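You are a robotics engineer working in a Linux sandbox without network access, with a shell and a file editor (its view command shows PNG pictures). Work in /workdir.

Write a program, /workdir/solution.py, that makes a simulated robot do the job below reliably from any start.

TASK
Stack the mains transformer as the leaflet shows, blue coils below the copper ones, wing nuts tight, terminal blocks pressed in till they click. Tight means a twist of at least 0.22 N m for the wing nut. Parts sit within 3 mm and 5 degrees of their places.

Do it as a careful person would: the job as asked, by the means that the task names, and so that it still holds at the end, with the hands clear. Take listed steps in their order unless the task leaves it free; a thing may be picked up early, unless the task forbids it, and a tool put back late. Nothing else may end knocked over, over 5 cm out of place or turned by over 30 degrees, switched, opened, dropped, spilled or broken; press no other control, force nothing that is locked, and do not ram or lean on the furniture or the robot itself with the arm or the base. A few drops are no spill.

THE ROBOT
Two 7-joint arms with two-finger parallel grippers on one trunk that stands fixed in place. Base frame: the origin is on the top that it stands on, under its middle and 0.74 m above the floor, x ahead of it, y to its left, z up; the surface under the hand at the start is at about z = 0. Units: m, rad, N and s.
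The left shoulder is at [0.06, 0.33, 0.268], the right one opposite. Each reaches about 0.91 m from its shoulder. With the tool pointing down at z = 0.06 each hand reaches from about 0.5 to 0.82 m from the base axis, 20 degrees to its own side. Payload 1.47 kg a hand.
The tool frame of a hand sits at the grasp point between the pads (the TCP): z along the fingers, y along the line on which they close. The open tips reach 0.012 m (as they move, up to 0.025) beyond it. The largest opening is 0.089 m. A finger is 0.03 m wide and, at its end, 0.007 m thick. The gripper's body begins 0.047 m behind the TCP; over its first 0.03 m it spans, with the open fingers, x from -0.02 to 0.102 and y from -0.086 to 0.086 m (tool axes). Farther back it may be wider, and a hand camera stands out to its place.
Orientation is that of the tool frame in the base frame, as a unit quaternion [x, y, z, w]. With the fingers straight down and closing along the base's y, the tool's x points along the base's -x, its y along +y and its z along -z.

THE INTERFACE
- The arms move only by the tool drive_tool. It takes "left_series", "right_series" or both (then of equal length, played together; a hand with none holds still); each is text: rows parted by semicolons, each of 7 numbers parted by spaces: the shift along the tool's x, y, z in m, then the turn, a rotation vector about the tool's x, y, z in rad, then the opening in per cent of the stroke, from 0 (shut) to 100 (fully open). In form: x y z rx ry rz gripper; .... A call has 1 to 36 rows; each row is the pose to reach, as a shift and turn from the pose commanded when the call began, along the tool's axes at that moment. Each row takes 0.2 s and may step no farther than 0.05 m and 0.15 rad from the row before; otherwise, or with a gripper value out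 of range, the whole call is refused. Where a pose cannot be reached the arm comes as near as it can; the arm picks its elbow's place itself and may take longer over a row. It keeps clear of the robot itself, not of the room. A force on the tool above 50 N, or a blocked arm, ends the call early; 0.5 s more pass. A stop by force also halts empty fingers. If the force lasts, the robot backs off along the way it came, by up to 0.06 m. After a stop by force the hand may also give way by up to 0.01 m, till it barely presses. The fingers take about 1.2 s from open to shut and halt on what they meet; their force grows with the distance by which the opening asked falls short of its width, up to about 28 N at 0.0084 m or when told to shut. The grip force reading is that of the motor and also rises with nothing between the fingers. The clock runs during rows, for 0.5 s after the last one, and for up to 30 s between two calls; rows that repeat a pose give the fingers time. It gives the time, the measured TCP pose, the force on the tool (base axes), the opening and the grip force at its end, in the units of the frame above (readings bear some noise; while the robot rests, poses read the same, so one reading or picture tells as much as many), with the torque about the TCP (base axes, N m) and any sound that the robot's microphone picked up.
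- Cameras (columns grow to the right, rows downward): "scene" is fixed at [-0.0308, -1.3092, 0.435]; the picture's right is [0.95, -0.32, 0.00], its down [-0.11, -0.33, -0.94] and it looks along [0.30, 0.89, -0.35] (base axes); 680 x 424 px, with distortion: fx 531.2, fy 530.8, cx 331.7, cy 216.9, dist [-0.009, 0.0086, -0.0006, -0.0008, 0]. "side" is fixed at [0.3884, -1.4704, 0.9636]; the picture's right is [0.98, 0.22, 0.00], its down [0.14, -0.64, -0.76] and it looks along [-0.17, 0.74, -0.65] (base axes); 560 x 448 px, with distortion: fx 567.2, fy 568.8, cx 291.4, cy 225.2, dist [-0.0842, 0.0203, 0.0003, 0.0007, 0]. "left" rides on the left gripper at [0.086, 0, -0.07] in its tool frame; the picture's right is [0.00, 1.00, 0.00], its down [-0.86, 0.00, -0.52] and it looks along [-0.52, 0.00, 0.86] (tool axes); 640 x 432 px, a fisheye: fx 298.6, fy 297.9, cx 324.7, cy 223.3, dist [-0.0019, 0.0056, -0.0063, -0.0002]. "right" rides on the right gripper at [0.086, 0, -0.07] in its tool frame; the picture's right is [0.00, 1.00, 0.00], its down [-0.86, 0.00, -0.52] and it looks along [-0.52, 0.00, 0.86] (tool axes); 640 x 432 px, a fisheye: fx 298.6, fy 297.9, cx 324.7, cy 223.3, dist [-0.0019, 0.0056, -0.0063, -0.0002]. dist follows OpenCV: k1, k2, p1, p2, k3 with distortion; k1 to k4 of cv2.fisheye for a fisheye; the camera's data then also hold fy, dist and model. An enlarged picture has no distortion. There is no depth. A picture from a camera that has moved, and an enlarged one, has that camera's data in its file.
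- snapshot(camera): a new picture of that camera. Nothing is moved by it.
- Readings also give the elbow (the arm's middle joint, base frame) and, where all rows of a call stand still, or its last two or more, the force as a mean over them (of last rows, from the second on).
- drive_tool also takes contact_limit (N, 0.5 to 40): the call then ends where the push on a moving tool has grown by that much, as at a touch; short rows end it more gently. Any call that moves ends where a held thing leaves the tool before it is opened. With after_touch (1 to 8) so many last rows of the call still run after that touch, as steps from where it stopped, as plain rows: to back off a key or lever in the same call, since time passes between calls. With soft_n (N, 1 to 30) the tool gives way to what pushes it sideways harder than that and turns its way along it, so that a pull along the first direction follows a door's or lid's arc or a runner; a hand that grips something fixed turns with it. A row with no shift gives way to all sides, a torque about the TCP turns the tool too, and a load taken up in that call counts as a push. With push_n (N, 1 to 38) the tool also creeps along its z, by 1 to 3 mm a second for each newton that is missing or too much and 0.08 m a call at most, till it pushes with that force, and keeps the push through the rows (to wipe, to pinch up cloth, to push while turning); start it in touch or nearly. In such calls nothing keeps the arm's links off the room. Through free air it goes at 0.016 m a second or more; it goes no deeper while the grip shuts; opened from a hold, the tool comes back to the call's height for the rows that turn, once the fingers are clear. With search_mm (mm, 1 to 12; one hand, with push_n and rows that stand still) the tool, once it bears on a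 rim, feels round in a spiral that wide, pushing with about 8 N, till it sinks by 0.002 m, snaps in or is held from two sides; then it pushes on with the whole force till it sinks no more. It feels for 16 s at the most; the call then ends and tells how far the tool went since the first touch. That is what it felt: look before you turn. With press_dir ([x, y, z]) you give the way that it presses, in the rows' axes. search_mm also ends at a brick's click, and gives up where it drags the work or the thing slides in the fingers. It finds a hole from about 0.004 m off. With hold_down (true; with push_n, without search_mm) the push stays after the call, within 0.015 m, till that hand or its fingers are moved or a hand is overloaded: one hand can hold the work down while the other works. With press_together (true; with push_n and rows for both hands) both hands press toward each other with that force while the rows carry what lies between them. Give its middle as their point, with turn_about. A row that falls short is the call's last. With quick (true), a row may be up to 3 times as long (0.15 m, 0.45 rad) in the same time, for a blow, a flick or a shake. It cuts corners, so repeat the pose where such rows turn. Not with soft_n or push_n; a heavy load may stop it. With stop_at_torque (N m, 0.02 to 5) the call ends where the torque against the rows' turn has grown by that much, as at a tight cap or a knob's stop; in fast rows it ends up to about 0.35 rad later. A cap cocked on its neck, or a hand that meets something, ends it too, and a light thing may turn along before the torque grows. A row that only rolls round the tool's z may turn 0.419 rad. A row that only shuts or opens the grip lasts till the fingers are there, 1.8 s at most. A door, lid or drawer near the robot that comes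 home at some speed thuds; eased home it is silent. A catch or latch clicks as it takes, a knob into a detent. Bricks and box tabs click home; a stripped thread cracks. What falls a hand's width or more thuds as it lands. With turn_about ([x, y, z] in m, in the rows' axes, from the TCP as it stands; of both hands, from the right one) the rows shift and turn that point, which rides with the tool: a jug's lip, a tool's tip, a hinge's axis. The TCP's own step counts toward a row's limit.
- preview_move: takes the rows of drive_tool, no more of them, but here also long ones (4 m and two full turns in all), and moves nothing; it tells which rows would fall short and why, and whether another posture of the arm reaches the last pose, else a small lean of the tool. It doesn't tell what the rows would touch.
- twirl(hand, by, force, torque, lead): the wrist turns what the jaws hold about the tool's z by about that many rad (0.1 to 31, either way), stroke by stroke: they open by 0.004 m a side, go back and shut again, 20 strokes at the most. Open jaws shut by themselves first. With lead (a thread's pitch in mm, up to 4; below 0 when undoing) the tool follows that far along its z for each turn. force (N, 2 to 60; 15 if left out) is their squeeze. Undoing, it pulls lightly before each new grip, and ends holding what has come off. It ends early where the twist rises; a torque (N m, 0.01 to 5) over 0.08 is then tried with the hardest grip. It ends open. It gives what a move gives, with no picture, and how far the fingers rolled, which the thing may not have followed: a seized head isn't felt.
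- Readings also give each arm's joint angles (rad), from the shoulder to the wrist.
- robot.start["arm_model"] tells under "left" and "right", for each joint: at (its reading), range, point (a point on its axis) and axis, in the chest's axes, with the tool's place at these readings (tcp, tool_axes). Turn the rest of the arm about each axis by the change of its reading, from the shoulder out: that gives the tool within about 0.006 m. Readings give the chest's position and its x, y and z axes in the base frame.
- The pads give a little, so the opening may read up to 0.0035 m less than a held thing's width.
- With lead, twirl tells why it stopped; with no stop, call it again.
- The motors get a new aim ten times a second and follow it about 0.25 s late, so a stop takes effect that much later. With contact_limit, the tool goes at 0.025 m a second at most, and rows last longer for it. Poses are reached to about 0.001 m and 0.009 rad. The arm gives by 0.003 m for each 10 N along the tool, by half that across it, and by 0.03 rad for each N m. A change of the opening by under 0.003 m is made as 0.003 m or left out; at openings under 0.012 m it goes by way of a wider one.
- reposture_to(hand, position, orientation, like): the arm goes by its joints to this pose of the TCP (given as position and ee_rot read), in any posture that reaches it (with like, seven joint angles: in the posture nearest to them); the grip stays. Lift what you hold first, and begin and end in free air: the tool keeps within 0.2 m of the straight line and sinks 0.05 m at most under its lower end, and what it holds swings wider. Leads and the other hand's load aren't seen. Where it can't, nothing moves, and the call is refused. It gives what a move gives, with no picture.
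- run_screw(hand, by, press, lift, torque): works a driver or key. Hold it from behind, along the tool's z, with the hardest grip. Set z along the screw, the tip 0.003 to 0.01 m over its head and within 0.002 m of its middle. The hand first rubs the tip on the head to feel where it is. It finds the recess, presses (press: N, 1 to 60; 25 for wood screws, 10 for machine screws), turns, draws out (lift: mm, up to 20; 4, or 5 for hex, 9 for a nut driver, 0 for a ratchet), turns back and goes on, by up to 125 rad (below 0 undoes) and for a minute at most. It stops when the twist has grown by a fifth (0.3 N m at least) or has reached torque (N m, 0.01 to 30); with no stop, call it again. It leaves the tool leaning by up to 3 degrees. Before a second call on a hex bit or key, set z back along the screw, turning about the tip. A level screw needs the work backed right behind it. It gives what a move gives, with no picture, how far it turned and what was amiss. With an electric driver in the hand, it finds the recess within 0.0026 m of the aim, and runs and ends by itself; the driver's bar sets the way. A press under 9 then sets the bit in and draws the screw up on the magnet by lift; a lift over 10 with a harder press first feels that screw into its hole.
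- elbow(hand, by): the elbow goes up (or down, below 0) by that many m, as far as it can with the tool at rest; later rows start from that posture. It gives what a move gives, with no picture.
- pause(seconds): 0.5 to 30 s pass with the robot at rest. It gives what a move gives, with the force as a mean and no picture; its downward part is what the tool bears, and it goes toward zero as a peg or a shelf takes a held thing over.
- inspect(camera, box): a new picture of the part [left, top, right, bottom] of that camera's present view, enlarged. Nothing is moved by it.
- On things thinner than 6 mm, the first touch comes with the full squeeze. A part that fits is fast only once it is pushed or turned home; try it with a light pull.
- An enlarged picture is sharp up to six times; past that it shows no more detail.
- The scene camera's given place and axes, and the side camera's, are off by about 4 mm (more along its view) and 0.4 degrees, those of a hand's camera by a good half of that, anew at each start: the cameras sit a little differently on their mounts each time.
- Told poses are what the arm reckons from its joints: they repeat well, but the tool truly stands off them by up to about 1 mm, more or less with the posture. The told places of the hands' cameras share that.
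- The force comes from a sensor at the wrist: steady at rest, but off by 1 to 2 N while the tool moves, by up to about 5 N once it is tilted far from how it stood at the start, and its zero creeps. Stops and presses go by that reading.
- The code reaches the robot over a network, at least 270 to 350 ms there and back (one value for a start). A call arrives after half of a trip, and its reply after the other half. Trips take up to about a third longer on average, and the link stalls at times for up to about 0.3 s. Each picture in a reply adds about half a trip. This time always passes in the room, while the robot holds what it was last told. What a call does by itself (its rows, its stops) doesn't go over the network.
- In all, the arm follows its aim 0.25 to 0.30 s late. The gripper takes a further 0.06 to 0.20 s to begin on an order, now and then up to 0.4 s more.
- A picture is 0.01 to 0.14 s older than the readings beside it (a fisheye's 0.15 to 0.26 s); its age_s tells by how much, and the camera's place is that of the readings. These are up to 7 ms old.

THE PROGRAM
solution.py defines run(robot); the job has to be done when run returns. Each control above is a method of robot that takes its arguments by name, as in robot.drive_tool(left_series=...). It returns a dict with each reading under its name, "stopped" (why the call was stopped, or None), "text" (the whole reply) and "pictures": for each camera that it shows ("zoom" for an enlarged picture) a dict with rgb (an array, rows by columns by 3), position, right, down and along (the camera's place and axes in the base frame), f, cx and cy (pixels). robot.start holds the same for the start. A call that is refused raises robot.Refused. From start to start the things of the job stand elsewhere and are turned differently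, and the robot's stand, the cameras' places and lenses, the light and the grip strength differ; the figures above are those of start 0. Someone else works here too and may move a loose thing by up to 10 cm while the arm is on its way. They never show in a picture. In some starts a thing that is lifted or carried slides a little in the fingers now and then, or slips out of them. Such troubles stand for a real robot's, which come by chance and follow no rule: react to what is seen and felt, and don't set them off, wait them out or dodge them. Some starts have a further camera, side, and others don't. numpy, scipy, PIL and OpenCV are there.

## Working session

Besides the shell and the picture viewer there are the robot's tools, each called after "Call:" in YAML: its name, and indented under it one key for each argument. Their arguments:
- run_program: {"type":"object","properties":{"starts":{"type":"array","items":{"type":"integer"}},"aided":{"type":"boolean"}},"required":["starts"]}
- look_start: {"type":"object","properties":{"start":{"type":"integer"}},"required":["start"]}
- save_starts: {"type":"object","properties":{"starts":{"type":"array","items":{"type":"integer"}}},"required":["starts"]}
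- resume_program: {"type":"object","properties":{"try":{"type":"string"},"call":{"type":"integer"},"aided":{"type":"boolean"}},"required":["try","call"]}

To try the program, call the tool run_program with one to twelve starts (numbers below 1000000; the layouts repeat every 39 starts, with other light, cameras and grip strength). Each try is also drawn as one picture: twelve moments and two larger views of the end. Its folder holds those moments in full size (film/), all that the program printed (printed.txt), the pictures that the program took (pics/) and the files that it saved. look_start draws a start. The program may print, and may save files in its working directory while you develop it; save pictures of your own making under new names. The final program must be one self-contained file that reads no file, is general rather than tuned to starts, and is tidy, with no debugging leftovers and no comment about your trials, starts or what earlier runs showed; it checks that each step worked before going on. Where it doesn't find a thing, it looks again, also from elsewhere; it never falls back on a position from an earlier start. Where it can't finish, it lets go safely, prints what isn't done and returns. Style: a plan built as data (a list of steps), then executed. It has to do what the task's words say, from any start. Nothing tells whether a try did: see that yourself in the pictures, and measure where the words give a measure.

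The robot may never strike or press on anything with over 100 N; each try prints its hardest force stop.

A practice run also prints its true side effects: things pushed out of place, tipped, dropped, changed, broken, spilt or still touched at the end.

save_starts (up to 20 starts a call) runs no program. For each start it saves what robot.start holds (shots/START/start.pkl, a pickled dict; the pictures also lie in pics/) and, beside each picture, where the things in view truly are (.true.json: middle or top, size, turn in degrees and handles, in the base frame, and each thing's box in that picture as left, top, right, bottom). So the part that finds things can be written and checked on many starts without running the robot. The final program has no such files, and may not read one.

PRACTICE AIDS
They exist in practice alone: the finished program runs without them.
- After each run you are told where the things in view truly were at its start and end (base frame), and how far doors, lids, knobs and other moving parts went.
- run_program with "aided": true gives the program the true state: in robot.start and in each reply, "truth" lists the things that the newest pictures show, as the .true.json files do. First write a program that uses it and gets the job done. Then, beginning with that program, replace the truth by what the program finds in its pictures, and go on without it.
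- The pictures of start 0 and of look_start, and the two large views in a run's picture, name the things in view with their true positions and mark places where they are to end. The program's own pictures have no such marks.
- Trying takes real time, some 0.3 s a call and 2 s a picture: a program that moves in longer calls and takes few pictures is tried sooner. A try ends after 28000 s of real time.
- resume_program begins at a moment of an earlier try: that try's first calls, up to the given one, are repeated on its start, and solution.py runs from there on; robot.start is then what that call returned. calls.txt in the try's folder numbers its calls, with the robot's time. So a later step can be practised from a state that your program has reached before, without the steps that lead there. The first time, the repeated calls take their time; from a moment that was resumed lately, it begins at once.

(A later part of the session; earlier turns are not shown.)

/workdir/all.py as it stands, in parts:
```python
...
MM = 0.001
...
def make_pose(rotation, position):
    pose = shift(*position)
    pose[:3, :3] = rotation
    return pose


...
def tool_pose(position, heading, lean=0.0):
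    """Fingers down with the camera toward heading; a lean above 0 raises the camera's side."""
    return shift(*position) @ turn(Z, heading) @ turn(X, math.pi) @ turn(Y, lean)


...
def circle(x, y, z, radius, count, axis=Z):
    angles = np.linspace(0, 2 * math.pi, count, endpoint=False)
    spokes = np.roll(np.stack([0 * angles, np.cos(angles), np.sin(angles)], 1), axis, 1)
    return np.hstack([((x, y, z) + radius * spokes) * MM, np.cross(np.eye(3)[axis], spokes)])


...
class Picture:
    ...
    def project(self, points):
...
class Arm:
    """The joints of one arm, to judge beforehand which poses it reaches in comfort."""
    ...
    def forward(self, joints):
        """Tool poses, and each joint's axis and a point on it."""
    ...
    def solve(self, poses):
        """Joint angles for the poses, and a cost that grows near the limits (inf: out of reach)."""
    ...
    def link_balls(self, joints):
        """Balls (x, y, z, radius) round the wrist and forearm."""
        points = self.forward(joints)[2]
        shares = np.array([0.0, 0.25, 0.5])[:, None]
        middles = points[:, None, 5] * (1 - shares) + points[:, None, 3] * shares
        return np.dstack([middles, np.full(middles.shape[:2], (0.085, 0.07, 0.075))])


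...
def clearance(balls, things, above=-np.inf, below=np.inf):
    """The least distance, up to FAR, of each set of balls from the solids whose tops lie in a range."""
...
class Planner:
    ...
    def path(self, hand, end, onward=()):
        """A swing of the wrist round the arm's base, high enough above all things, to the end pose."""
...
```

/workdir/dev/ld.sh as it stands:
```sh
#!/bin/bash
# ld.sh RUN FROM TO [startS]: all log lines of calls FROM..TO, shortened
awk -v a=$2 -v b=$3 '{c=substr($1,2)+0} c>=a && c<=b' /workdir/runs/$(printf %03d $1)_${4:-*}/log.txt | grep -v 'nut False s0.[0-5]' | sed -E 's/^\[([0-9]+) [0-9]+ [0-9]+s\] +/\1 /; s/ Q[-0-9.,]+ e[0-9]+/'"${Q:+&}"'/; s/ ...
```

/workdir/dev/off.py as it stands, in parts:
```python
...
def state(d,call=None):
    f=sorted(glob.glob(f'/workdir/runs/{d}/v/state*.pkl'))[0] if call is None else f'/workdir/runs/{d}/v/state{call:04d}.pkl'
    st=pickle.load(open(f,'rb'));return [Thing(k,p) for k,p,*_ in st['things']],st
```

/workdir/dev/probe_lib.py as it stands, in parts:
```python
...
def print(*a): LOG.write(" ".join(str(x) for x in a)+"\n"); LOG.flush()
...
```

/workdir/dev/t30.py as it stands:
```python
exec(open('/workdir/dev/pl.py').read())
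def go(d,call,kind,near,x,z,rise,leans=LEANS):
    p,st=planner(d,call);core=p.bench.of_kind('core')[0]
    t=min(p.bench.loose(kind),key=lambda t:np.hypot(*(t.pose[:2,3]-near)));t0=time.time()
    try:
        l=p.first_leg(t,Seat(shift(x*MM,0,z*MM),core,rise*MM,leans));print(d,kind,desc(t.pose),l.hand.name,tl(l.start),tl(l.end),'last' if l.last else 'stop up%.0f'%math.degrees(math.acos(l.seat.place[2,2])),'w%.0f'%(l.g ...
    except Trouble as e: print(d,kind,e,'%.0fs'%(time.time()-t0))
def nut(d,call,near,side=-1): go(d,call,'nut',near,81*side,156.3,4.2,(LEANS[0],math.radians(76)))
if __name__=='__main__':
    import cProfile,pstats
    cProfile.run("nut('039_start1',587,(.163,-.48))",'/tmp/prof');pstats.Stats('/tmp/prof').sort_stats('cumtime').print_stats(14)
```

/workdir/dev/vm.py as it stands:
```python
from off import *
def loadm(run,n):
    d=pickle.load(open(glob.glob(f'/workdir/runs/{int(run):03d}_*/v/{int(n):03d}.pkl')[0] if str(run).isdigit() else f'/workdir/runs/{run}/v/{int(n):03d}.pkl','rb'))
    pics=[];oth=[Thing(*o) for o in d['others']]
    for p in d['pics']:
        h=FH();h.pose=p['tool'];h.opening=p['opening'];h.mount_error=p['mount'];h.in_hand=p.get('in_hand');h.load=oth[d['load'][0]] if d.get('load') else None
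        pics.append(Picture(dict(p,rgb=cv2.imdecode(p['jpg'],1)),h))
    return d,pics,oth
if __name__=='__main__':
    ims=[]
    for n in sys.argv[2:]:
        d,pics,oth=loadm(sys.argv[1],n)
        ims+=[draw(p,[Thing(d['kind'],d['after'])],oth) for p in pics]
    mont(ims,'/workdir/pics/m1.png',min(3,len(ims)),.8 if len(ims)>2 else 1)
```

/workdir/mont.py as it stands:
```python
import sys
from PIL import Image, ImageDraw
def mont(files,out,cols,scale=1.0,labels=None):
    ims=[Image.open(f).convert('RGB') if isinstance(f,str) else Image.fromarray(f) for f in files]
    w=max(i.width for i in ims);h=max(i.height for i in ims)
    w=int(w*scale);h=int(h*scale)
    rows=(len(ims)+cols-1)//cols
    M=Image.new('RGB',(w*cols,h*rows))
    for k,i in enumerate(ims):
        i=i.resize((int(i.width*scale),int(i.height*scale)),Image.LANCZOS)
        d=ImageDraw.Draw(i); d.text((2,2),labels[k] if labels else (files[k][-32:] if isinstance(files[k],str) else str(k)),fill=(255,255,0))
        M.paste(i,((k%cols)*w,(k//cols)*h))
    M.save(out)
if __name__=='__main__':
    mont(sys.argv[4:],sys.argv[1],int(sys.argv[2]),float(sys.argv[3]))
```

View /workdir/pics/m1.png

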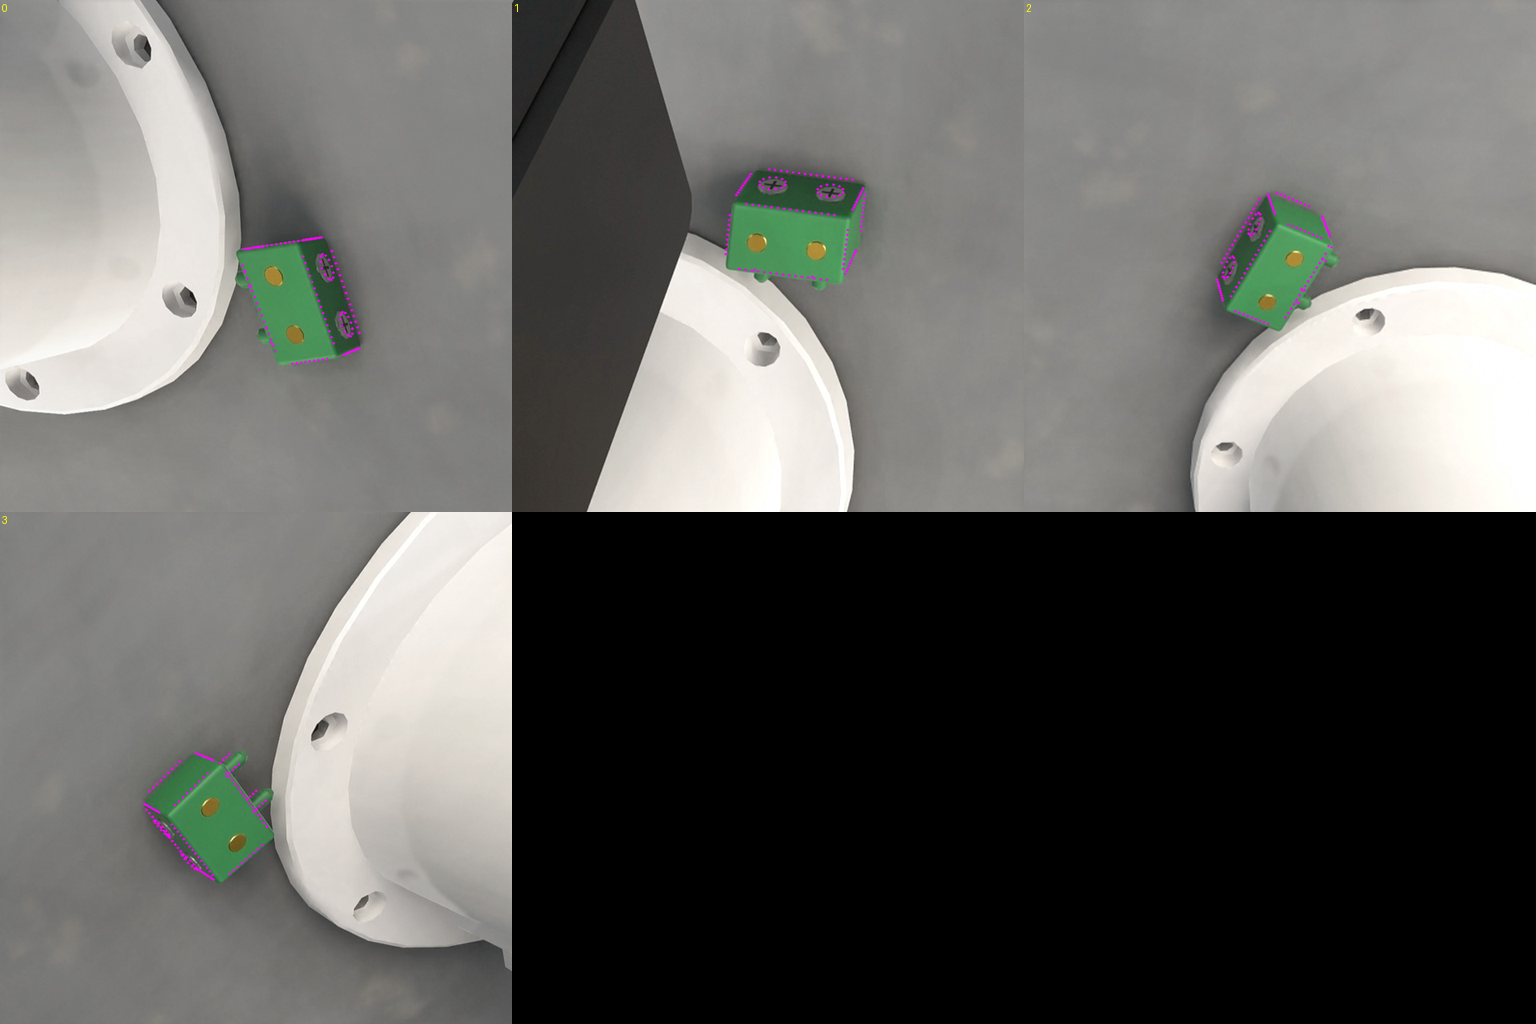

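```bash
cd /workdir && cat src/d_arm.py
```

```text
# ---------------------------------------------------------------- arms and hands

STROKE, EMPTY = 0.0887, 1.2 * MM
ROW_SHIFT, ROW_TURN, ROWS_A_CALL = 0.045, 0.135, 36
JOINT_MARGIN, WRIST = 0.08, 0.25     # the wrist lies about that far behind the TCP
STRETCHED = 0.638                    # from the shoulder to the wrist
FAR = 30 * MM


def polar(poses, base):
    """Radius and bearing from an arm's base, height, bearing less heading, and lean."""
    x, y = poses[..., 0, 3] - base[0], poses[..., 1, 3] - base[1]
    bearing = np.arctan2(y, x)
    twist = wrapped(bearing - heading_of(poses))
    return np.stack([np.hypot(x, y), bearing, poses[..., 2, 3], twist, lean_of(poses)], -1)


def heading_of(poses):
    return np.arctan2(poses[..., 0, 1], -poses[..., 1, 1])


def lean_of(poses):
    return np.arctan2(poses[..., 2, 0], -poses[..., 2, 2])


def from_polar(place, base):
    radius, bearing, height, twist, lean = place
    position = (base[0] + radius * math.cos(bearing), base[1] + radius * math.sin(bearing), height)
    return tool_pose(position, bearing - twist, lean)


class Arm:
    """The joints of one arm, to judge beforehand which poses it reaches in comfort."""

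    def __init__(self, model, chest):
        axes, points = np.array(model["axis"]) @ chest[:3, :3].T, to_world(chest, np.array(model["point"]))
        self.at, self.base, self.hand_side = np.array(model["at"]), points[0], round(axes[0, 2])
        self.low, self.high = (np.array(model["range"]) + (JOINT_MARGIN, -JOINT_MARGIN)).T
        self.tool = chest @ make_pose(np.transpose(model["tool_axes"]), model["tcp"])
        self.axes, self.points = np.c_[axes, np.zeros(7)], np.c_[points, np.ones(7)]
        self.screws = np.zeros((7, 4, 4))
        self.screws[:, :3, :3] = np.cross(np.eye(3), axes[:, None])
        self.screws[:, :3, 3] = np.cross(points, axes)

    def forward(self, joints):
        """Tool poses, and each joint's axis and a point on it."""
        frames, axes, points = np.tile(np.eye(4), (len(joints), 1, 1)), [], []
        for k, screw in enumerate(self.screws):
            axes.append(frames[:, :3] @ self.axes[k])
            points.append(frames[:, :3] @ self.points[k])
            angle = (joints[:, k] - self.at[k])[:, None, None]
            frames = frames @ (np.eye(4) + np.sin(angle) * screw + (1 - np.cos(angle)) * (screw @ screw))
        return frames @ self.tool, np.stack(axes, 1), np.stack(points, 1)

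    def solve(self, poses):
        """Joint angles for the poses, and a cost that grows near the limits (inf: out of reach)."""
        place = polar(poses @ shift(z=-WRIST), self.base)
        joints = np.tile([0.0, 0.2, 0.0, 2.0, 0.0, 1.0, 0.0], (len(poses), 1))
        joints[:, 0], joints[:, 6] = self.hand_side * place[:, 1], self.hand_side * place[:, 3]
        freedom = np.array([1, 1, 0.25, 1, 1, 1, 1])
        for _ in range(24):
            tools, axes, points = self.forward(joints)
            turns = Rotation.from_matrix(poses[:, :3, :3] @ tools[:, :3, :3].swapaxes(1, 2)).as_rotvec()
            miss = np.c_[poses[:, :3, 3] - tools[:, :3, 3], 0.3 * turns]
            rates = np.dstack([np.cross(axes, tools[:, None, :3, 3] - points), 0.3 * axes]) * freedom[:, None]
            step = (rates @ np.linalg.solve(rates.swapaxes(1, 2) @ rates + 2e-4 * np.eye(6), miss[..., None]))[..., 0]
            step /= np.maximum(1, abs(step).max(1, keepdims=True) / 0.35)
            joints = np.clip(joints + step * freedom, self.low, self.high)
        room = np.minimum(joints - self.low, self.high - joints).min(1)
        stretch = np.linalg.norm(points[:, 5] - self.base, axis=1)
        cost = (0.6 * np.clip(1 - room / 0.3, 0, 1) + np.clip((stretch - 0.6) / 0.04, 0, 2)
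                + 0.3 * abs(joints[:, 2]) + 0.2 * joints[:, 4] ** 2 + 0.03 * joints[:, 6] ** 2)
        return joints, np.where((np.linalg.norm(miss, axis=1) < 1.5 * MM) & (stretch < STRETCHED), cost, np.inf)

    def solve_many(self, poses):
        """The same, solving only one of the poses that lie close together."""
        first, back = alike_among(poses, (0.1, 0.1, 0.1, 0.012))
        return tuple(result[back] for result in self.solve(poses[first]))

    def link_balls(self, joints):
        """Balls (x, y, z, radius) round the wrist and forearm."""
        points = self.forward(joints)[2]
        shares = np.array([0.0, 0.25, 0.5])[:, None]
        middles = points[:, None, 5] * (1 - shares) + points[:, None, 3] * shares
        return np.dstack([middles, np.full(middles.shape[:2], (0.085, 0.07, 0.075))])


def tip_balls(opening):
    """Balls (x, y, z, radius) that fill the finger tips, in the tool frame."""
    y, tip = opening / 2 / MM, tip_reach(opening) / MM
    half = [(x, y + out, tip - 1.2, 1.2) for x in (-14.3, -7, 0, 7, 14.3) for out in (1.2, 5.8)]
    half += [(x, y + 3.5, tip - back, 3.5) for x in (-12, -4, 4, 12) for back in (6, 13)]
    return np.vstack([half, np.multiply(half, (1, -1, 1, 1))]) * MM


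def hand_balls(opening):
    """Balls that fill fingers, body and camera."""
    y, tip = opening / 2 / MM, tip_reach(opening) / MM
    half = [(x, y + 3.5, tip - back, 3.5) for x in (-12, 12) for back in (22, 31, 40)]
    half += [(x, y + 7, tip - back, 7) for x in (-4, 4) for back in (21, 32, 43)]
    half += [(x, y + out, tip - back, 13) for x in (-3, 3) for out, back in ((12, 53), (24, 65), (36, 79))]
    half += [(x, y, -53, 6) for x in (-15.5, -5, 5, 15.5, 24) for y in (4, 12, 21, 31)]
    half += [(0, 11, -68, 20), (0, 32, -68, 20), (0, 26, -95, 28), (0, 15, -140, 40),
             (-42, 10, -105, 16), (-42, 10, -122, 16)]
    middle = [(93, 0, -83, 25), (50, 0, -122, 12), (64, 0, -112, 12), (78, 0, -103, 12),
              (0, 0, -190, 54), (0, 0, -255, 78)]
    return np.vstack([tip_balls(opening), np.vstack([half, np.multiply(half, (1, -1, 1, 1)), middle]) * MM])


def load_balls(shape):
    """Balls that fill a carried part, in its own frame."""
    radius = max(shape.half_sizes.min(), 7 * MM)
    ticks = [np.linspace(-1, 1, math.ceil(half / radius)) * max(half - radius, 0) for half in shape.half_sizes]
    return np.array([(*middle, 1.3 * radius) for middle in itertools.product(*ticks)])


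def moved_balls(poses, balls):
    middles = balls[..., :3] @ poses[..., :3, :3].swapaxes(-1, -2) + poses[..., None, :3, 3]
    return np.concatenate([middles, np.broadcast_to(balls[..., 3:], (*middles.shape[:-1], 1))], -1)


def clearance(balls, things, above=-np.inf, below=np.inf):
    """The least distance, up to FAR, of each set of balls from the solids whose tops lie in a range."""
    flat = np.ascontiguousarray(balls.reshape(-1, 4).T)
    gaps, lows, highs = np.full(flat.shape[1], FAR), flat[:3] - flat[3] - FAR, flat[:3] + flat[3] + FAR
    for thing in things:
        solids = thing.shape.solids
        middles, halves = to_world(thing.pose, solids[:, :3]), solids[:, 3:6] @ abs(thing.pose[:3, :3].T)
        chosen = (above < (middles + halves)[:, Z]) & ((middles + halves)[:, Z] <= below)
        if chosen.any():
            low, high = (middles - halves)[chosen].min(0)[:, None], (middles + halves)[chosen].max(0)[:, None]
            near = np.flatnonzero(((highs > low) & (lows < high)).all(0))
            if len(near):
                local = to_local(thing.pose, flat[:3, near].T)
                gaps[near] = np.minimum(gaps[near], distance_to(solids[chosen], local) - flat[3, near])
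    return gaps.reshape(balls.shape[:-1]).min(-1)


def between(start, end, shift_step=ROW_SHIFT, turn_step=ROW_TURN):
    """Evenly spaced poses after start up to end."""
    twist = to_twist(inverse(start) @ end)
    count = max(1, math.ceil(np.linalg.norm(twist[:3]) / shift_step - 1e-6),
                math.ceil(np.linalg.norm(twist[3:]) / turn_step - 1e-6))
    return [start @ from_twist(twist * k / count) for k in range(1, count + 1)]


class Hand:
    """One arm with its gripper and camera.

    Rows count from the commanded pose, which the robot does not tell and reaches with some
    scatter. It is kept as aim: the sum of the rows, drawn toward the readings.
    """

    def __init__(self, robot, name):
        self.robot, self.name = robot, name
        start = robot.start
        self.arm = Arm(start["arm_model"][name], make_pose(np.transpose(start["chest axes"]), start["chest position"]))
        self.mount_error, self.calibrated = np.eye(4), False
        self.load, self.heard = None, ""
        self.gripped = self.in_hand = np.eye(4)     # the load in the tool frame: as gripped, as last seen
        self.read(start)
        self.asked, self.empty = self.opening, EMPTY    # the opening asked for, and that under which the load is gone
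        self.lens = Picture(start["pictures"][name], self)

    def read(self, reply, aim=None, trust=0.35):
        self.pose = make_pose(Rotation.from_quat(reply[self.name + "_ee_rot"]).as_matrix(),
                              reply[self.name + "_position"])
        self.aim = self.pose if aim is None else aim @ from_twist(trust * to_twist(inverse(aim) @ self.pose))
        self.opening = reply[self.name + "_opening"]
        self.joints = np.array(reply[self.name + "_joint angles"])
        self.force = np.array(reply[self.name + "_ft_force"])
        self.torque = np.array(reply[self.name + "_wrist_torque"])
        self.heard += str(reply.get("heard", ""))
        if self.load:
            self.load.pose = self.pose @ self.in_hand

    @property
    def clicked(self):
        """Whether a push fit has been heard to go home, and not to come out again."""
        return max(self.heard.rfind("snap"), self.heard.rfind("click")) > self.heard.rfind("pop")

    def series(self, poses):
        share = float(np.clip(100 * self.asked / STROKE, 0, 100))
        rows = np.array([to_twist(inverse(self.aim) @ pose) for pose in poses])
        for before, row in zip(rows, rows[1:]):
            if np.linalg.norm(row[3:] - before[3:]) > math.pi:
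                row[3:] -= 2 * math.pi * unit(row[3:])
        return {self.name + "_series": ";".join(" ".join(f"{v:.5f}" for v in (*row, share)) for row in rows)}

    def drive(self, rows, trust=0.35, **options):
        """Plays the poses as rows, and tells why the robot stopped early, if it did."""
        reply = self.robot.drive_tool(**self.series(rows), **options)
        short = any("out of reach" in key for key in reply)
        self.read(reply, None if short or reply["stopped"] or "push_n" in options else rows[-1], trust)
        self.check_load(reply)
        if short:
            raise OutOfReach(f"the {self.name} arm fell short")
        return reply["stopped"]

    def check_load(self, reply):
        if self.load and self.opening < self.empty:
            raise Lost(f"the {self.load.kind} slipped from the fingers")
        if self.load and "left the tool" in str(reply["stopped"]):
            for _ in range(2):
                self.set_fingers(self.asked)
            raise Blocked(f"the {self.load.kind} has shifted in the fingers")

    def reposture(self, pose):
        """Goes by the joints to a plain posture at the pose, and tells whether the robot would."""
        try:
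            reply = self.robot.reposture_to(hand=self.name, position=pose[:3, 3].tolist(),
                                            orientation=Rotation.from_matrix(pose[:3, :3]).as_quat().tolist(),
                                            like=self.arm.solve(pose[None])[0][0].tolist())
        except self.robot.Refused:
            return False
        self.read(reply)
        self.check_load(reply)
        return True

    def follow(self, poses):
        """Moves through free air along the poses."""
        rows = [row for a, b in zip([self.aim, *poses], poses) for row in between(a, b)]
        while rows:
            rows = between(self.aim, rows[0])[:-1] + rows + rows[-1:] * (len(rows) < ROWS_A_CALL)
            way = [self.aim, *rows[:ROWS_A_CALL]]
            if self.drive(way[1:], 0.35 if len(rows) < 5 else 0.8):
                reached = np.argmin([np.linalg.norm(row - self.pose) for row in way])
                self.drive(between(self.aim, way[max(reached - 2, 0)]))
                raise Blocked(f"the {self.name} arm met something on its way")
            rows = rows[ROWS_A_CALL:]

    def lower(self, pose, limit, step, way=UP):
        """Comes straight down to the pose until the push grows by limit; tells how far short of it that was."""
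        height = (self.aim - pose)[:3, 3] @ way
        top = raised(pose, height, way)
        rows = between(self.aim, top, 1 * MM, 0.02) + between(top, pose, max(step, height / 24))
        stopped = self.drive(rows[-ROWS_A_CALL:], 0.1, contact_limit=limit)
        short = (self.pose - pose)[:3, 3] @ way
        if stopped and gap_between(self.pose, raised(pose, short, way)) < 1.5 * MM:
            self.aim = raised(pose, short, way)
        return short

    def sink(self, pose, limit, step):
        """Lowers again after each touch, for as long as that gains ground."""
        before, short = np.inf, self.lower(pose, limit, step)
        while 1.5 * MM < short < before - 0.6 * MM:
            before, short = short, self.lower(pose, limit, step)
        return short

    def rise(self, height):
        self.follow([raised(self.aim, height)])

    def lift_elbow(self):
        """Long moves let the elbow drift to one side, where the joints soon reach their stops."""
        if abs(self.joints[2]) > 0.7:
            with contextlib.suppress(self.robot.Refused):
                self.read(self.robot.elbow(hand=self.name, by=0.2), self.aim, 0.0)

    def roll(self, axis, angle, step, descent=0.0, **options):
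        """Turns clockwise about the upright through the point axis, sinking by descent."""
        shares = np.linspace(0, 1, 1 + min(math.ceil(abs(angle) / step), ROWS_A_CALL))[1:]
        return self.drive([shift(*axis[:2], -descent * share) @ turn(Z, -angle * share) @ shift(*-axis[:2]) @ self.aim
                           for share in shares], **options)

    def arc_to(self, end, bulge):
        """Poses that swing the wrist round the arm's base. For a wide turn the tool hangs straight
        on the way, since turning it while it leans can wind the wrist up against its stops."""
        ends = np.array([tool_pose(pose[:3, 3], heading_of(pose), lean_of(pose)) for pose in (self.pose, end)])
        first, last = polar(ends @ shift(z=-WRIST), self.arm.base)
        first[2], last[2] = ends[:, 2, 3]
        if abs(first[3]) > 2 and first[3] * self.arm.hand_side * self.joints[6] < 0:
            first[3] -= math.copysign(2 * math.pi, first[3])
        corners = np.array([first[3:], (first[3], 0), (last[3], 0), last[3:]])
        corners = corners if abs(last - first)[3] > 0.7 else corners[[0, -1]]
        turned = np.cumsum(np.r_[0, abs(np.diff(corners, axis=0)).max(1) + 1e-6])
        change = abs(last - first)
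        shares = np.linspace(0, 1, 2 + int(max(change[0] / 0.03, change[1] * max(first[0], last[0]) / 0.03,
                                               turned[-1] / 0.12)))
        places = first + shares[:, None] * (last - first)
        places[:, 0] += bulge * np.sin(math.pi * shares) ** 0.5
        places[:, 3:] = np.transpose([np.interp(shares * turned[-1], turned, column) for column in corners.T])
        poses = np.array([from_polar(place, self.arm.base) for place in places]) @ shift(z=WRIST)
        poses[:, 2, 3] = places[:, 2]
        return np.array([poses[0], *(pose for pair in zip(poses, poses[1:]) for pose in between(*pair, 0.032))])

    def would_reach(self, poses):
        poses = poses[::-1][::1 + len(poses) // ROWS_A_CALL][::-1]
        return "fall short" not in self.robot.preview_move(**self.series(poses))["text"]

    def set_fingers(self, opening):
        self.asked = min(opening, STROKE)
        self.drive([self.aim] * 2, 0.0)

    def snapshot(self):
        return Picture(self.robot.snapshot(camera=self.name)["pictures"][self.name], self)

    def zoom(self, point, size):
        """An enlarged picture that spans size at the point."""
        point = to_world(self.lens.tool @ inverse(self.pose), point)
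        height, width = self.lens.image.shape[:2]
        half = int(np.clip(size / 2 / self.lens.pixel_size(point), 45, 170))
        column, row = np.clip(self.lens.project(point), half, (width - half, height - half)).astype(int).tolist()
        box_asked = [column - half, row - half, column + half, row + half]
        return Picture(self.robot.inspect(camera=self.name, box=box_asked)["pictures"]["zoom"], self)

    def balls(self):
        """Balls round the hand and what it carries, in the tool frame."""
        own = hand_balls(max(self.opening, self.asked))
        return np.vstack([own, moved_balls(self.in_hand, load_balls(self.load.shape))]) if self.load else own
```

```bash
cd /workdir && cat src/a_geometry.py | sed -n 1,146p; cat build.py; ls runs/044_start22/v/state* | tail -25 | tr '\n' ' '; ls runs/044_start20/v/state* | tail -3
```

```text
"""Stacks the mains transformer as its leaflet shows.

The hand cameras survey the bench and every thing is found by fitting a wire model to the
pictures. PLAN lists the leaflet's steps. Each part is looked at again just before it is taken,
measured in the fingers above its seat, lowered under force control and checked in its place.
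A part that lies on its side, or that no hand can take straight to its seat, is first set down
on a free spot. Lengths are in metres; part drawings are written in millimetres.
"""
import contextlib
import functools
import itertools
import math
from dataclasses import dataclass, field, replace

import cv2
import numpy as np
from scipy import fft
from scipy.spatial.transform import Rotation

MM = 0.001
X, Y, Z = 0, 1, 2
QUARTER = math.pi / 2
UP = np.array([0.0, 0.0, 1.0])


class Trouble(Exception):
    """A step did not work out. The weight tells how much that speaks against trying the same again."""
    weight = 1


class Replan(Trouble):
    """The part is not where the plan had it; nothing has gone wrong yet."""
    weight = 0


class Lost(Trouble):
    """The part has left the fingers, or is not where it was."""


class Moved(Trouble):
    """What the part goes onto is not where it was."""
    weight = 0


class OutOfReach(Trouble):
    """An arm did not get to a pose."""
    weight = 2


class Blocked(Trouble):
    """An arm or its fingers met something on the way."""
    weight = 2


class GiveUp(Trouble):
    """There is nothing left to try."""


# ---------------------------------------------------------------- poses (4 x 4 matrices)

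def shift(x=0.0, y=0.0, z=0.0):
    pose = np.eye(4)
    pose[:3, 3] = x, y, z
    return pose


def turn(axis, angle):
    pose = np.eye(4)
    i, j = (axis + 1) % 3, (axis + 2) % 3
    pose[i, i] = pose[j, j] = math.cos(angle)
    pose[j, i] = math.sin(angle)
    pose[i, j] = -pose[j, i]
    return pose


def make_pose(rotation, position):
    pose = shift(*position)
    pose[:3, :3] = rotation
    return pose


def inverse(pose):
    return make_pose(pose[:3, :3].T, -pose[:3, :3].T @ pose[:3, 3])


def to_world(pose, points):
    return points @ pose[:3, :3].T + pose[:3, 3]


def to_local(pose, points):
    return (points - pose[:3, 3]) @ pose[:3, :3]


def from_twist(twist):
    return make_pose(Rotation.from_rotvec(twist[3:]).as_matrix(), twist[:3])


def to_twist(pose):
    return np.concatenate([pose[:3, 3], Rotation.from_matrix(pose[:3, :3]).as_rotvec()])


def raised(poses, height, way=UP):
    poses = np.array(poses)
    poses[..., :3, 3] += height * way
    return poses


def way_up(tools):
    """The steepest direction in which the pads can slide off what lies between them."""
    closing = tools[..., :3, Y]
    return unit(UP - closing * closing[..., Z:])


def tipped_up(pose, up):
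    """The pose, turned the shortest way so that its own direction up points upward."""
    tip = Rotation.align_vectors([UP], [pose[:3, :3] @ up])[0].as_matrix()
    return make_pose(tip @ pose[:3, :3], pose[:3, 3])


def angle_between(a, b):
    return math.acos(np.clip((np.sum(a[:3, :3] * b[:3, :3]) - 1) / 2, -1, 1))


def alike_among(poses, grain):
    """One index for each group of poses that round to the same, and each pose's group."""
    _, first, back = np.unique(np.round(poses[:, :3] / grain + 0.01), axis=0, return_index=True, return_inverse=True)
    return first, back.ravel()


def gap_between(a, b):
    return float(np.hypot(*(a[:2, 3] - b[:2, 3])))


def unit(vectors):
    return vectors / np.maximum(np.linalg.norm(vectors, axis=-1, keepdims=True), 1e-12)


def wrapped(angle):
    return (angle + math.pi) % (2 * math.pi) - math.pi


def tool_pose(position, heading, lean=0.0):
    """Fingers down with the camera toward heading; a lean above 0 raises the camera's side."""
    return shift(*position) @ turn(Z, heading) @ turn(X, math.pi) @ turn(Y, lean)


import glob,sys,base64,pickle
# build.py [hooks] [other dev files] [RUN:CALL]  -- RUN:CALL embeds runs/RUN/v/stateCALL.pkl for resume_program
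src=''.join(open(f).read() for f in sorted(glob.glob('/workdir/src/*.py')))
for extra in sys.argv[1:]:
    if ':' in extra:
        run,call=extra.split(':')[:2]; f=glob.glob(f'/workdir/runs/{run}*/v/state{int(call):04d}.pkl')[0]; raw=open(f,'rb').read()
        step=sum(bool(t[2]) for t in pickle.loads(raw)['things']) if extra.count(':')==1 else int(extra.split(':')[2])
        src+=f'\n_RESUME=({base64.b64encode(raw)!r},{step},{int(call)})\n'; print('resume',f,'at step',step)
    else: src+='\n\n'+open(f'/workdir/dev/{extra}.py').read()
compile(src,'solution.py','exec');open('/workdir/solution.py','w').write(src);print(len(src.splitlines()),'lines')
runs/044_start22/v/state0776.pkl runs/044_start22/v/state0804.pkl runs/044_start22/v/state0820.pkl runs/044_start22/v/state0854.pkl runs/044_start22/v/state0879.pkl runs/044_start22/v/state0903.pkl runs/044_start22/v/state0927.pkl runs/044_start22/v/state0951.pkl runs/044_start22/v/state0975.pkl runs/044_start22/v/state0999.pkl runs/044_start22/v/state1023.pkl runs/044_start22/v/state1047.pkl runs/044_start22/v/state1071.pkl runs/044_start22/v/state1095.pkl runs/044_start22/v/state1119.pkl runs/044_start22/v/state1143.pkl runs/044_start22/v/state1167.pkl runs/044_start22/v/state1192.pkl runs/044_start22/v/state1216.pkl runs/044_start22/v/state1240.pkl runs/044_start22/v/state1264.pkl runs/044_start22/v/state1288.pkl runs/044_start22/v/state1312.pkl runs/044_start22/v/state1336.pkl runs/044_start22/v/state1362.pkl runs/044_start20/v/state0237.pkl
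runs/044_start20/v/state0253.pkl
runs/044_start20/v/state0450.pkl
```

```bash
cd /workdir && grep -n "met something" runs/044_start24/log.txt; c=$(grep -m1 "met something" runs/044_start24/log.txt | sed -E 's/^\[([0-9]+).*/\1/'); Q=1 W=230 bash dev/ld.sh 44 $((c-8)) $((c+3)) start24; W=170 bash dev/ld.sh 44 777 790 start24 | grep -v measure
```

```text
1 . elbow r  {'hand': 'right', 'by': 0.2} (549.6 -330.3 299.9 h180 l0) op 88.8 g0 F [-0.2, -0.4, -0.1] Tz 0.0 Q1.8,-0.2,-1.7,1.8,-0.2,1.3,-3.0 e55  {'right hand out of reach, approached as far as the arm can': 'row 1'}
3 . r 36  (339.8 -605.3 340.3 h19 l0) op 88.8 g0 F [-0.1, -0.4, -0.2] Tz 0.01 Q0.3,-0.5,-0.8,2.0,-0.4,1.5,-0.8 e54  
777 . l 2  (320.4 -235.5 75.9 h21 l0) op 38.7 g28 F [-0.9, -0.7, -0.8] Tz -0.03  {'stops so far': '1, the hardest at 50 N'}
777 > put
779 . l 36  (276.3 -164.7 102.2 h168 l21) op 38.7 g28 F [-0.4, -0.8, -1.0] Tz -0.07  {'stops so far': '1, the hardest at 50 N'}
780 . l 8  (153.4 -132.0 62.5 h169 l61) op 38.7 g28 F [0.2, -1.8, -1.4] Tz -0.22  {'stops so far': '1, the hardest at 50 N'}
781 LOAD#158 nut SLID s0.98 [ 0.97 -0.23 -0.41] [-0.63 -0.07  0.76]
782 . l 10 {'cl': 7} (153.3 -137.8 55.3 h170 l61) op 38.7 g28 F [-0.1, -1.9, -1.0] Tz -0.26 stop 8 (left): the arm was blocked (forearm on something outside); the command
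783 . l 14 {'cl': 7} (152.6 -138.5 52.0 h169 l61) op 38.4 g28 F [-0.2, -1.9, -1.3] Tz -0.26 stop 13 (left): the arm was blocked (forearm on something outside); the comman
784 . l 14 {'cl': 7} (151.7 -137.9 52.2 h169 l61) op 38.4 g28 F [0.0, -2.0, -1.1] Tz -0.27 stop 13 (left): the arm was blocked (forearm on something outside); the command
785 . l 31 {'cl': 3} (150.8 -139.2 50.4 h169 l60) op 38.4 g28 F [0.3, -1.4, -1.7] Tz -0.2 stop 23 (left): the arm was blocked (forearm on something outside); the commande
786 . l 33 {'cl': 3} (152.2 -138.8 51.1 h169 l61) op 38.4 g28 F [-0.2, -2.2, -1.1] Tz -0.29 stop 20 (left): the arm was blocked (forearm on something outside); the comman
787 . l 2  (152.7 -138.9 51.2 h169 l61) op 44.9 g0 F [0.2, -2.0, -1.2] Tz -0.25  {'hardest press of base, trunk or arm so far': '50 N', 'stops so far': '6, the hardest at
788 . l 2  (152.7 -138.7 86.0 h169 l60) op 44.9 g0 F [-0.1, -1.9, -1.0] Tz -0.24  {'hardest press of base, trunk or arm so far': '50 N', 'stops so far': '6, the hardest a
789 . l 2  (152.6 -138.8 85.8 h169 l61) op 62.8 g0 F [-0.2, -1.9, -1.1] Tz -0.25  {'hardest press of base, trunk or arm so far': '50 N', 'stops so far': '6, the hardest a
790 TROUBLE in put : the nut is not seen where it was put
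790 > seek
```

```bash
cd /workdir && grep -c "arm was blocked\|force on the tool exceeded\|hardest press" runs/04[0-4]_*/log.txt | grep -v ":0"; grep -h -o "hardest press[^}]*" runs/04[0-4]_*/log.txt | cut -c1-60 | sort | uniq -c; grep -n -m3 "stops so far" runs/044_start24/log.txt | cut -c1-330;  c=$(grep -m1 "stops so far" runs/044_start24/log.txt | sed -E 's/^\[([0-9]+).*/\1/'); Q=1 W=230 bash dev/ld.sh 44 $((c-6)) $((c+3)) start24; Q=1 W=150 bash dev/ld.sh 44 779 783 start24
```

```text
runs/042_start55/log.txt:56
runs/044_start24/log.txt:420
      1 hardest press of base, trunk or arm so far': '31 N', 'stops 
      1 hardest press of base, trunk or arm so far': '39 N', 'stops 
      1 hardest press of base, trunk or arm so far': '41 N', 'stops 
    417 hardest press of base, trunk or arm so far': '50 N', 'stops 
     56 hardest press of base, trunk or arm so far': '55 N', 'stops 
111:[134 352 472s]    . drive l 2  (163.6 262.6 47.9 h-15 l-29) op 50.1 g28 F [-0.3, -1.0, -2.1] Tz -0.08 Q0.2,-0.4,0.3,3.0,0.2,1.0,0.0 e56 stopped in row 2 (left): the force on the tool passed its limit at 50 N (the readings are from after the stop) {'stops so far': '1, the hardest at 50 N'}
112:[135 353 472s]    . drive l 1  (163.4 261.5 39.2 h-15 l-30) op 50.1 g28 F [0.0, -1.0, 5.1] Tz -0.13 Q0.2,-0.3,0.3,3.0,0.2,1.0,0.0 e56  {'stops so far': '1, the hardest at 50 N'}
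114:[137 358 475s]    . drive l 20  (151.6 -121.0 72.5 h-45 l-30) op 50.8 g28 F [-0.4, -0.7, -1.5] Tz -0.07 Q0.8,0.6,0.6,1.8,-0.1,1.3,0.6 e48  {'stops so far': '1, the hardest at 50 N'}
128 . l 25  (163.3 262.9 106.6 h-15 l-30) op 64.0 g0 F [0.0, -0.8, -0.4] Tz -0.06 Q0.2,-0.6,0.2,2.9,0.2,1.3,0.0 e54  
129 measure#13 blue coil True s0.99 (145.8 267.3 14.0 y71.3 t0.0) moved [-0.68 -0.24  0.01] 0.3deg
130 . l 2  (163.4 262.3 81.6 h-15 l-30) op 64.0 g0 F [-0.1, -0.5, -0.2] Tz -0.06 Q0.2,-0.5,0.3,3.0,0.2,1.2,0.0 e55  
131 . l 15 {'cl': 3} (163.4 262.1 40.5 h-15 l-30) op 64.0 g0 F [-0.2, -0.7, -0.1] Tz -0.07 Q0.2,-0.3,0.3,3.0,0.2,1.0,0.0 e56  
132 . l 5 {'cl': 2} (163.3 261.9 36.7 h-15 l-30) op 64.0 g0 F [-0.3, -0.7, -0.2] Tz -0.06 Q0.2,-0.3,0.3,3.0,0.2,1.0,0.0 e56  
133 . l 2  (163.4 261.8 37.0 h-15 l-30) op 50.1 g28 F [-0.6, -0.8, 0.2] Tz -0.06 Q0.2,-0.3,0.3,3.0,0.2,1.0,0.0 e56  
134 . l 2  (163.6 262.6 47.9 h-15 l-29) op 50.1 g28 F [-0.3, -1.0, -2.1] Tz -0.08 Q0.2,-0.4,0.3,3.0,0.2,1.0,0.0 e56 stop 2 (left): the force on the tool passed its limit at 50 N (the readings are from after the stop) {'stops so fa
135 . l 1  (163.4 261.5 39.2 h-15 l-30) op 50.1 g28 F [0.0, -1.0, 5.1] Tz -0.13 Q0.2,-0.3,0.3,3.0,0.2,1.0,0.0 e56  {'stops so far': '1, the hardest at 50 N'}
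135 > put
137 . l 20  (151.6 -121.0 72.5 h-45 l-30) op 50.8 g28 F [-0.4, -0.7, -1.5] Tz -0.07 Q0.8,0.6,0.6,1.8,-0.1,1.3,0.6 e48  {'stops so far': '1, the hardest at 50 N'}
779 . l 36  (276.3 -164.7 102.2 h168 l21) op 38.7 g28 F [-0.4, -0.8, -1.0] Tz -0.07 Q0.3,0.8,1.0,1.6,-0.4,1.2,-2.0 e45  {'stops so far': '1, the harde
780 . l 8  (153.4 -132.0 62.5 h169 l61) op 38.7 g28 F [0.2, -1.8, -1.4] Tz -0.22 Q0.3,1.2,1.0,1.6,-0.0,1.5,-2.0 e36  {'stops so far': '1, the hardest 
781 LOAD#158 nut SLID s0.98 [ 0.97 -0.23 -0.41] [-0.63 -0.07  0.76]
782 . l 10 {'cl': 7} (153.3 -137.8 55.3 h170 l61) op 38.7 g28 F [-0.1, -1.9, -1.0] Tz -0.26 Q0.3,1.2,1.0,1.6,-0.0,1.4,-2.0 e35 stop 8 (left): the arm 
783 . l 14 {'cl': 7} (152.6 -138.5 52.0 h169 l61) op 38.4 g28 F [-0.2, -1.9, -1.3] Tz -0.26 Q0.3,1.2,1.0,1.6,-0.0,1.4,-2.0 e35 stop 13 (left): the arm
```

```bash
cd /workdir && c=$(grep -m1 "hardest press" runs/042_start55/log.txt | sed -E 's/^\[([0-9]+).*/\1/'); Q=1 W=260 bash dev/ld.sh 42 $((c-5)) $((c+1)) start55 | grep -v measure; grep -h -o "arm was blocked[^;]*" runs/0[34]*/log.txt | sort | uniq -c; cat dev/route.py | head -30; cat > /tmp/t2.py <<'E'
import sys; sys.path.insert(0,'/workdir/dev')
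from off import *
things,st=state('044_start24',769)
start=st['start']
arm=Arm(start['arm_model']['left'],make_pose(np.transpose(start['chest axes']),start['chest position']))
q=np.array([[0.3,1.2,1.0,1.6,0,1.4,-2.0]])
T,ax,pts=arm.forward(q); print(T[0,:3,3]); print(pts[0]*1e3)
print(arm.link_balls(q)*1e3,clearance(arm.link_balls(q)[0][:,None],things)*1e3)
q2,c=arm.solve(tool_pose((.153,-.132,.0265),math.radians(169),math.radians(62))[None]); print(q2,c,arm.forward(q2)[2][0]*1e3)
print(arm.link_balls(q2)*1e3,clearance(arm.link_balls(q2)[0][:,None],things)*1e3)
print([(t.kind,np.round(t.pose[:3,3]*1e3)) for t in things if t.kind in('nut','core','bar','leaflet')])
E
python3 /tmp/t2.py
```

```text
844 . l 35  (270.8 -304.7 98.1 h-132 l60) op 38.7 g0 F [-1.7, 0.7, 0.5] Tz 0.23 Q0.3,1.1,1.0,1.7,0.4,0.6,-1.8 e38  
846 . l 2  (269.4 -305.7 72.2 h-131 l60) op 38.7 g0 F [-2.0, 0.4, 0.5] Tz 0.24 Q0.3,1.1,1.0,1.7,0.4,0.5,-1.8 e37  
847 . l 15 {'cl': 3} (279.9 -312.9 56.0 h-131 l61) op 38.7 g0 F [-2.0, 0.6, 0.4] Tz 0.26 Q0.3,1.2,1.0,1.6,0.4,0.5,-1.9 e35 stop 15 (left): the arm was blocked (forearm on something outside); the commanded pose is now the me {'the left forearm leant on somethin
848 . l 2  (268.3 -304.6 96.6 h-131 l60) op 38.7 g0 F [-2.2, 0.5, 0.6] Tz 0.26 Q0.3,1.1,1.0,1.7,0.4,0.5,-1.8 e38  {'the left forearm leant on something, up to 7 N': '', 'hardest press of base, trunk or arm so far': '55 N', 'stops so far': 1}
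848 TROUBLE in take : the fingers met something beside the terminal
848 LEG terminal (256.4 -319.2 9.0 y138.9 t0.0) left w28 (256.1 -319.5 29.0 h49 l-15) -> (139.7 -93.1 29.0 h-30 l-15) stop 8.8s
      1 arm was blocked
      6 arm was blocked (forearm on something outside)
      7 arm was blocked (hand on something outside)
# route.py SEED N KINDS : offline routes from random rests
exec(open('/workdir/dev/t30.py').read().split("if __name__")[0])
import re
rng=np.random.default_rng(int(sys.argv[1]));kinds=sys.argv[3].split(',')
runs=[d.split('/')[-1] for d in sorted(glob.glob('/workdir/runs/04[12]_start*'))]
def seat_of(p,kind):
    n=len([t for t in p.bench.fitted if t.kind==kind])
    f=[s for name,s in PLAN if name==kind][n]
    return Seat(shift(f.x*MM,0,f.z*MM),p.bench.of_kind(f.holder)[0],f.rise*MM,f.leans)
for case in range(int(sys.argv[2])):
    d=rng.choice(runs);kind=rng.choice(kinds).replace('_',' ')
    calls=[int(m) for m in re.findall(r'^\[(\d+) \d+ \d+s\] LEG '+kind,open(f'/workdir/runs/{d}/log.txt').read(),re.M)]
    if not calls: continue
    call=int(rng.choice(calls))
    try: p,st=planner(d,call);seat=seat_of(p,kind)
    except Exception as e: continue
    if not p.bench.loose(kind): continue
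    t=p.bench.loose(kind)[0];S=t.shape;mid=p.bench.room.pose[1,3]
    for _ in range(200):
        r=S.rests[rng.integers(len(S.rests)) if len(sys.argv)<5 else int(sys.argv[4])].pose@S.alike[rng.integers(len(S.alike))]
        P=shift(rng.uniform(.06,.52),mid+rng.uniform(-.5,.5))@turn(Z,rng.uniform(0,6.283))@r
        P=raised(P,p.bench.floor_under(P[:3,3]));pts=to_world(P,S.outline(np.ones(3))[:,:3])
        if clearance(np.c_[pts,np.zeros(len(pts))][None],p.bench.besides(t))[0]>-0.3*MM: break
    t.pose=P;out=[];t0=time.time();res='LOOP'
    head=f'{d}:{call} {kind} ({desc(P)} up{np.round(P[2,:3],2)})'
    for k in range(7):
        try: l=p.first_leg(t,seat)
        except Trouble as e: res=str(e);break
        out.append('%s%s l%.0f>%.0f c%.1f'%(l.hand.name[0],'*'*l.grip.rough,math.degrees(lean_of(l.start)),math.degrees(lean_of(l.end)),l.grip.cost))
        if l.last: res='ok';break
[ 0.14 -0.14  0.06]
[[  59.9   330.    268.  ]
 [  59.9   330.    268.  ]
 [ 320.84  249.27  374.16]
 [ 317.58  204.08  347.76]
 [ 356.42 -111.58  198.66]
 [ 356.42 -111.58  198.66]
 [ 274.93 -164.65  122.93]]
[[[ 356.42 -111.58  198.66   85.  ]
  [ 346.71  -32.66  235.93   70.  ]
  [ 337.     46.25  273.21   75.  ]]] [-8.64 30.   30.  ]
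[[ 1.01  0.89  0.02  1.55  0.7   1.59 -2.64]] [0.31] [[  59.9   330.    268.  ]
 [  59.9   330.    268.  ]
 [ 181.89  137.81  452.55]
 [ 198.67  109.37  411.82]
 [ 343.36 -131.51  201.07]
 [ 343.36 -131.51  201.07]
 [ 282.85 -157.22   96.81]]
[[[ 343.36 -131.51  201.07   85.  ]
  [ 307.19  -71.29  253.76   70.  ]
  [ 271.02  -11.07  306.44   75.  ]]] [ 7.97 30.   30.  ]
[('core', array([405.,  13.,  -0.])), ('leaflet', array([479.,  22.,   1.])), ('bar', array([406.,  13., 131.])), ('nut', array([408.,  94., 149.])), ('nut', array([ 315., -235.,   18.]))]
```

```bash
cd /workdir && grep -H "arm was blocked (hand\|arm was blocked;" runs/0[34]*/log.txt | cut -c1-260; grep -h -o "'the [a-z]* [a-z]* leant[^:]*" runs/0[34]*/log.txt | sort | uniq -c; grep -h "elbow" runs/044_*/log.txt | wc -l;  grep -h "elbow" runs/044_*/log.txt | grep -c "out of reach"; grep -h "elbow" runs/044_*/log.txt | sed -E 's/.*Q[-0-9.]+,([-0-9.]+),([-0-9.]+),.*/\2/' | awk '{a=$1<0?-$1:$1; c[int(a*4)/4]++} END{for(k in c)print k,c[k]}' | sort -n
```

```text
runs/034_start3/log.txt:[747 1495 1135s]    . drive r 35  (422.4 -665.6 118.6 h-177 l60) op 28.1 g28 F [-0.3, 0.0, -0.9] Tz 0.01 Q-0.7,1.0,0.4,1.0,-0.8,2.1,2.8 e38 stopped in row 35 (right): the arm was blocked (hand on something outside); the commanded pose i
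runs/034_start3/log.txt:[747 1495 1135s] TROUBLE in swing : the right hand was stopped: stopped in row 35 (right hand): the arm was blocked (hand on something outside); the commanded pose is now the measured one
runs/034_start3/log.txt:[749 1497 1136s]    . drive r 7  (424.5 -666.7 116.5 h-177 l59) op 28.1 g28 F [-0.2, 0.2, -0.7] Tz 0.04 Q-0.7,1.0,0.4,1.0,-0.8,2.1,2.8 e38 stopped in row 7 (right): the arm was blocked (hand on something outside); the commanded pose is 
runs/034_start3/log.txt:[749 1497 1136s] TROUBLE in swing : the right hand was stopped: stopped in row 7 (right hand): the arm was blocked (hand on something outside); the commanded pose is now the measured one
runs/038_start0/log.txt:[808 1818 1723s]    . drive r 36  (613.4 -745.6 94.6 h-19 l5) op 38.7 g0 F [0.9, 2.1, 1.5] Tz -0.03 Q-1.0,1.0,0.6,1.1,-0.4,1.1,-0.1 e39 stopped in row 36 (right): the arm was blocked (hand on something outside); the commanded pose is no
runs/038_start17/log.txt:[953 2177 1876s]    . drive r 7  (499.8 -270.7 100.1 h160 l46) op 40.3 g0 F [0.3, -0.1, 0.2] Tz -0.03 Q-0.6,0.9,0.8,1.5,-0.2,1.7,-2.5 e43 stopped in row 5 (right): the arm was blocked (hand on something outside); the commanded pose is 
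runs/038_start2/log.txt:[816 1875 1734s]    . drive r 36  (609.7 -297.0 97.2 h133 l21) op 39.9 g0 F [-0.1, 0.3, 0.6] Tz 0.02 Q-0.2,0.6,0.1,1.6,0.2,1.2,-2.4 e48 stopped in row 31 (right): the arm was blocked (hand on something outside); the commanded pose is no
runs/038_start2/log.txt:[825 1905 1760s]    . drive r 36  (606.0 -292.4 99.3 h132 l23) op 39.9 g0 F [0.0, 0.3, 0.5] Tz 0.02 Q-0.2,0.6,0.2,1.6,0.2,1.2,-2.4 e48 stopped in row 32 (right): the arm was blocked; the commanded pose is now the measured one {'the righ
      1 'the left forearm leant on something, up to 41 N'
      1 'the left forearm leant on something, up to 42 N'
      1 'the left forearm leant on something, up to 46 N'
      1 'the left forearm leant on something, up to 48 N'
      1 'the left forearm leant on something, up to 55 N'
      1 'the left forearm leant on something, up to 56 N'
      1 'the left forearm leant on something, up to 7 N'
      1 'the right wrist leant on something, up to 14 N'
      1 'the right wrist leant on something, up to 18 N'
      1 'the right wrist leant on something, up to 22 N'
      1 'the right wrist leant on something, up to 30 N'
      1 'the right wrist leant on something, up to 31 N'
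      1 'the right wrist leant on something, up to 35 N'
      1 'the right wrist leant on something, up to 5 N'
      1 'the right wrist leant on something, up to 50 N'
204
204
0 21
0.25 41
0.5 50
0.75 26
1 13
1.25 3
1.5 3
2 6
2.25 5
2.5 15
2.75 17
3 4
```

```bash
cd /workdir && cat > /tmp/t3.py <<'E'
import sys; sys.path.insert(0,'/workdir/dev')
from vm import *
d,pics,oth=loadm('044_start22',166)
d2,pics2,oth2=loadm('044_start22',165)
ims=[]
for p in [pics[0],pics[3]]+pics2:
    im=p.image.astype(np.uint8).copy()
    for r,z,c in ((63,0,(255,0,0)),(63,8,(255,0,255)),(48,10,(0,0,255)),(46,60,(0,255,0)),(46,150,(0,255,255))):
        a=np.linspace(0,6.283,90); P=np.c_[60+r*np.cos(a),-330+r*np.sin(a),np.full(90,z)]*MM
        for u in p.project(P):
            if abs(u).max()<3000: cv2.circle(im,(int(u[0]),int(u[1])),2,c,-1)
    ims.append(im)
mont(ims,'/workdir/pics/m1.png',3,.7)
E
python3 /tmp/t3.py
```

```text
(no output)
```

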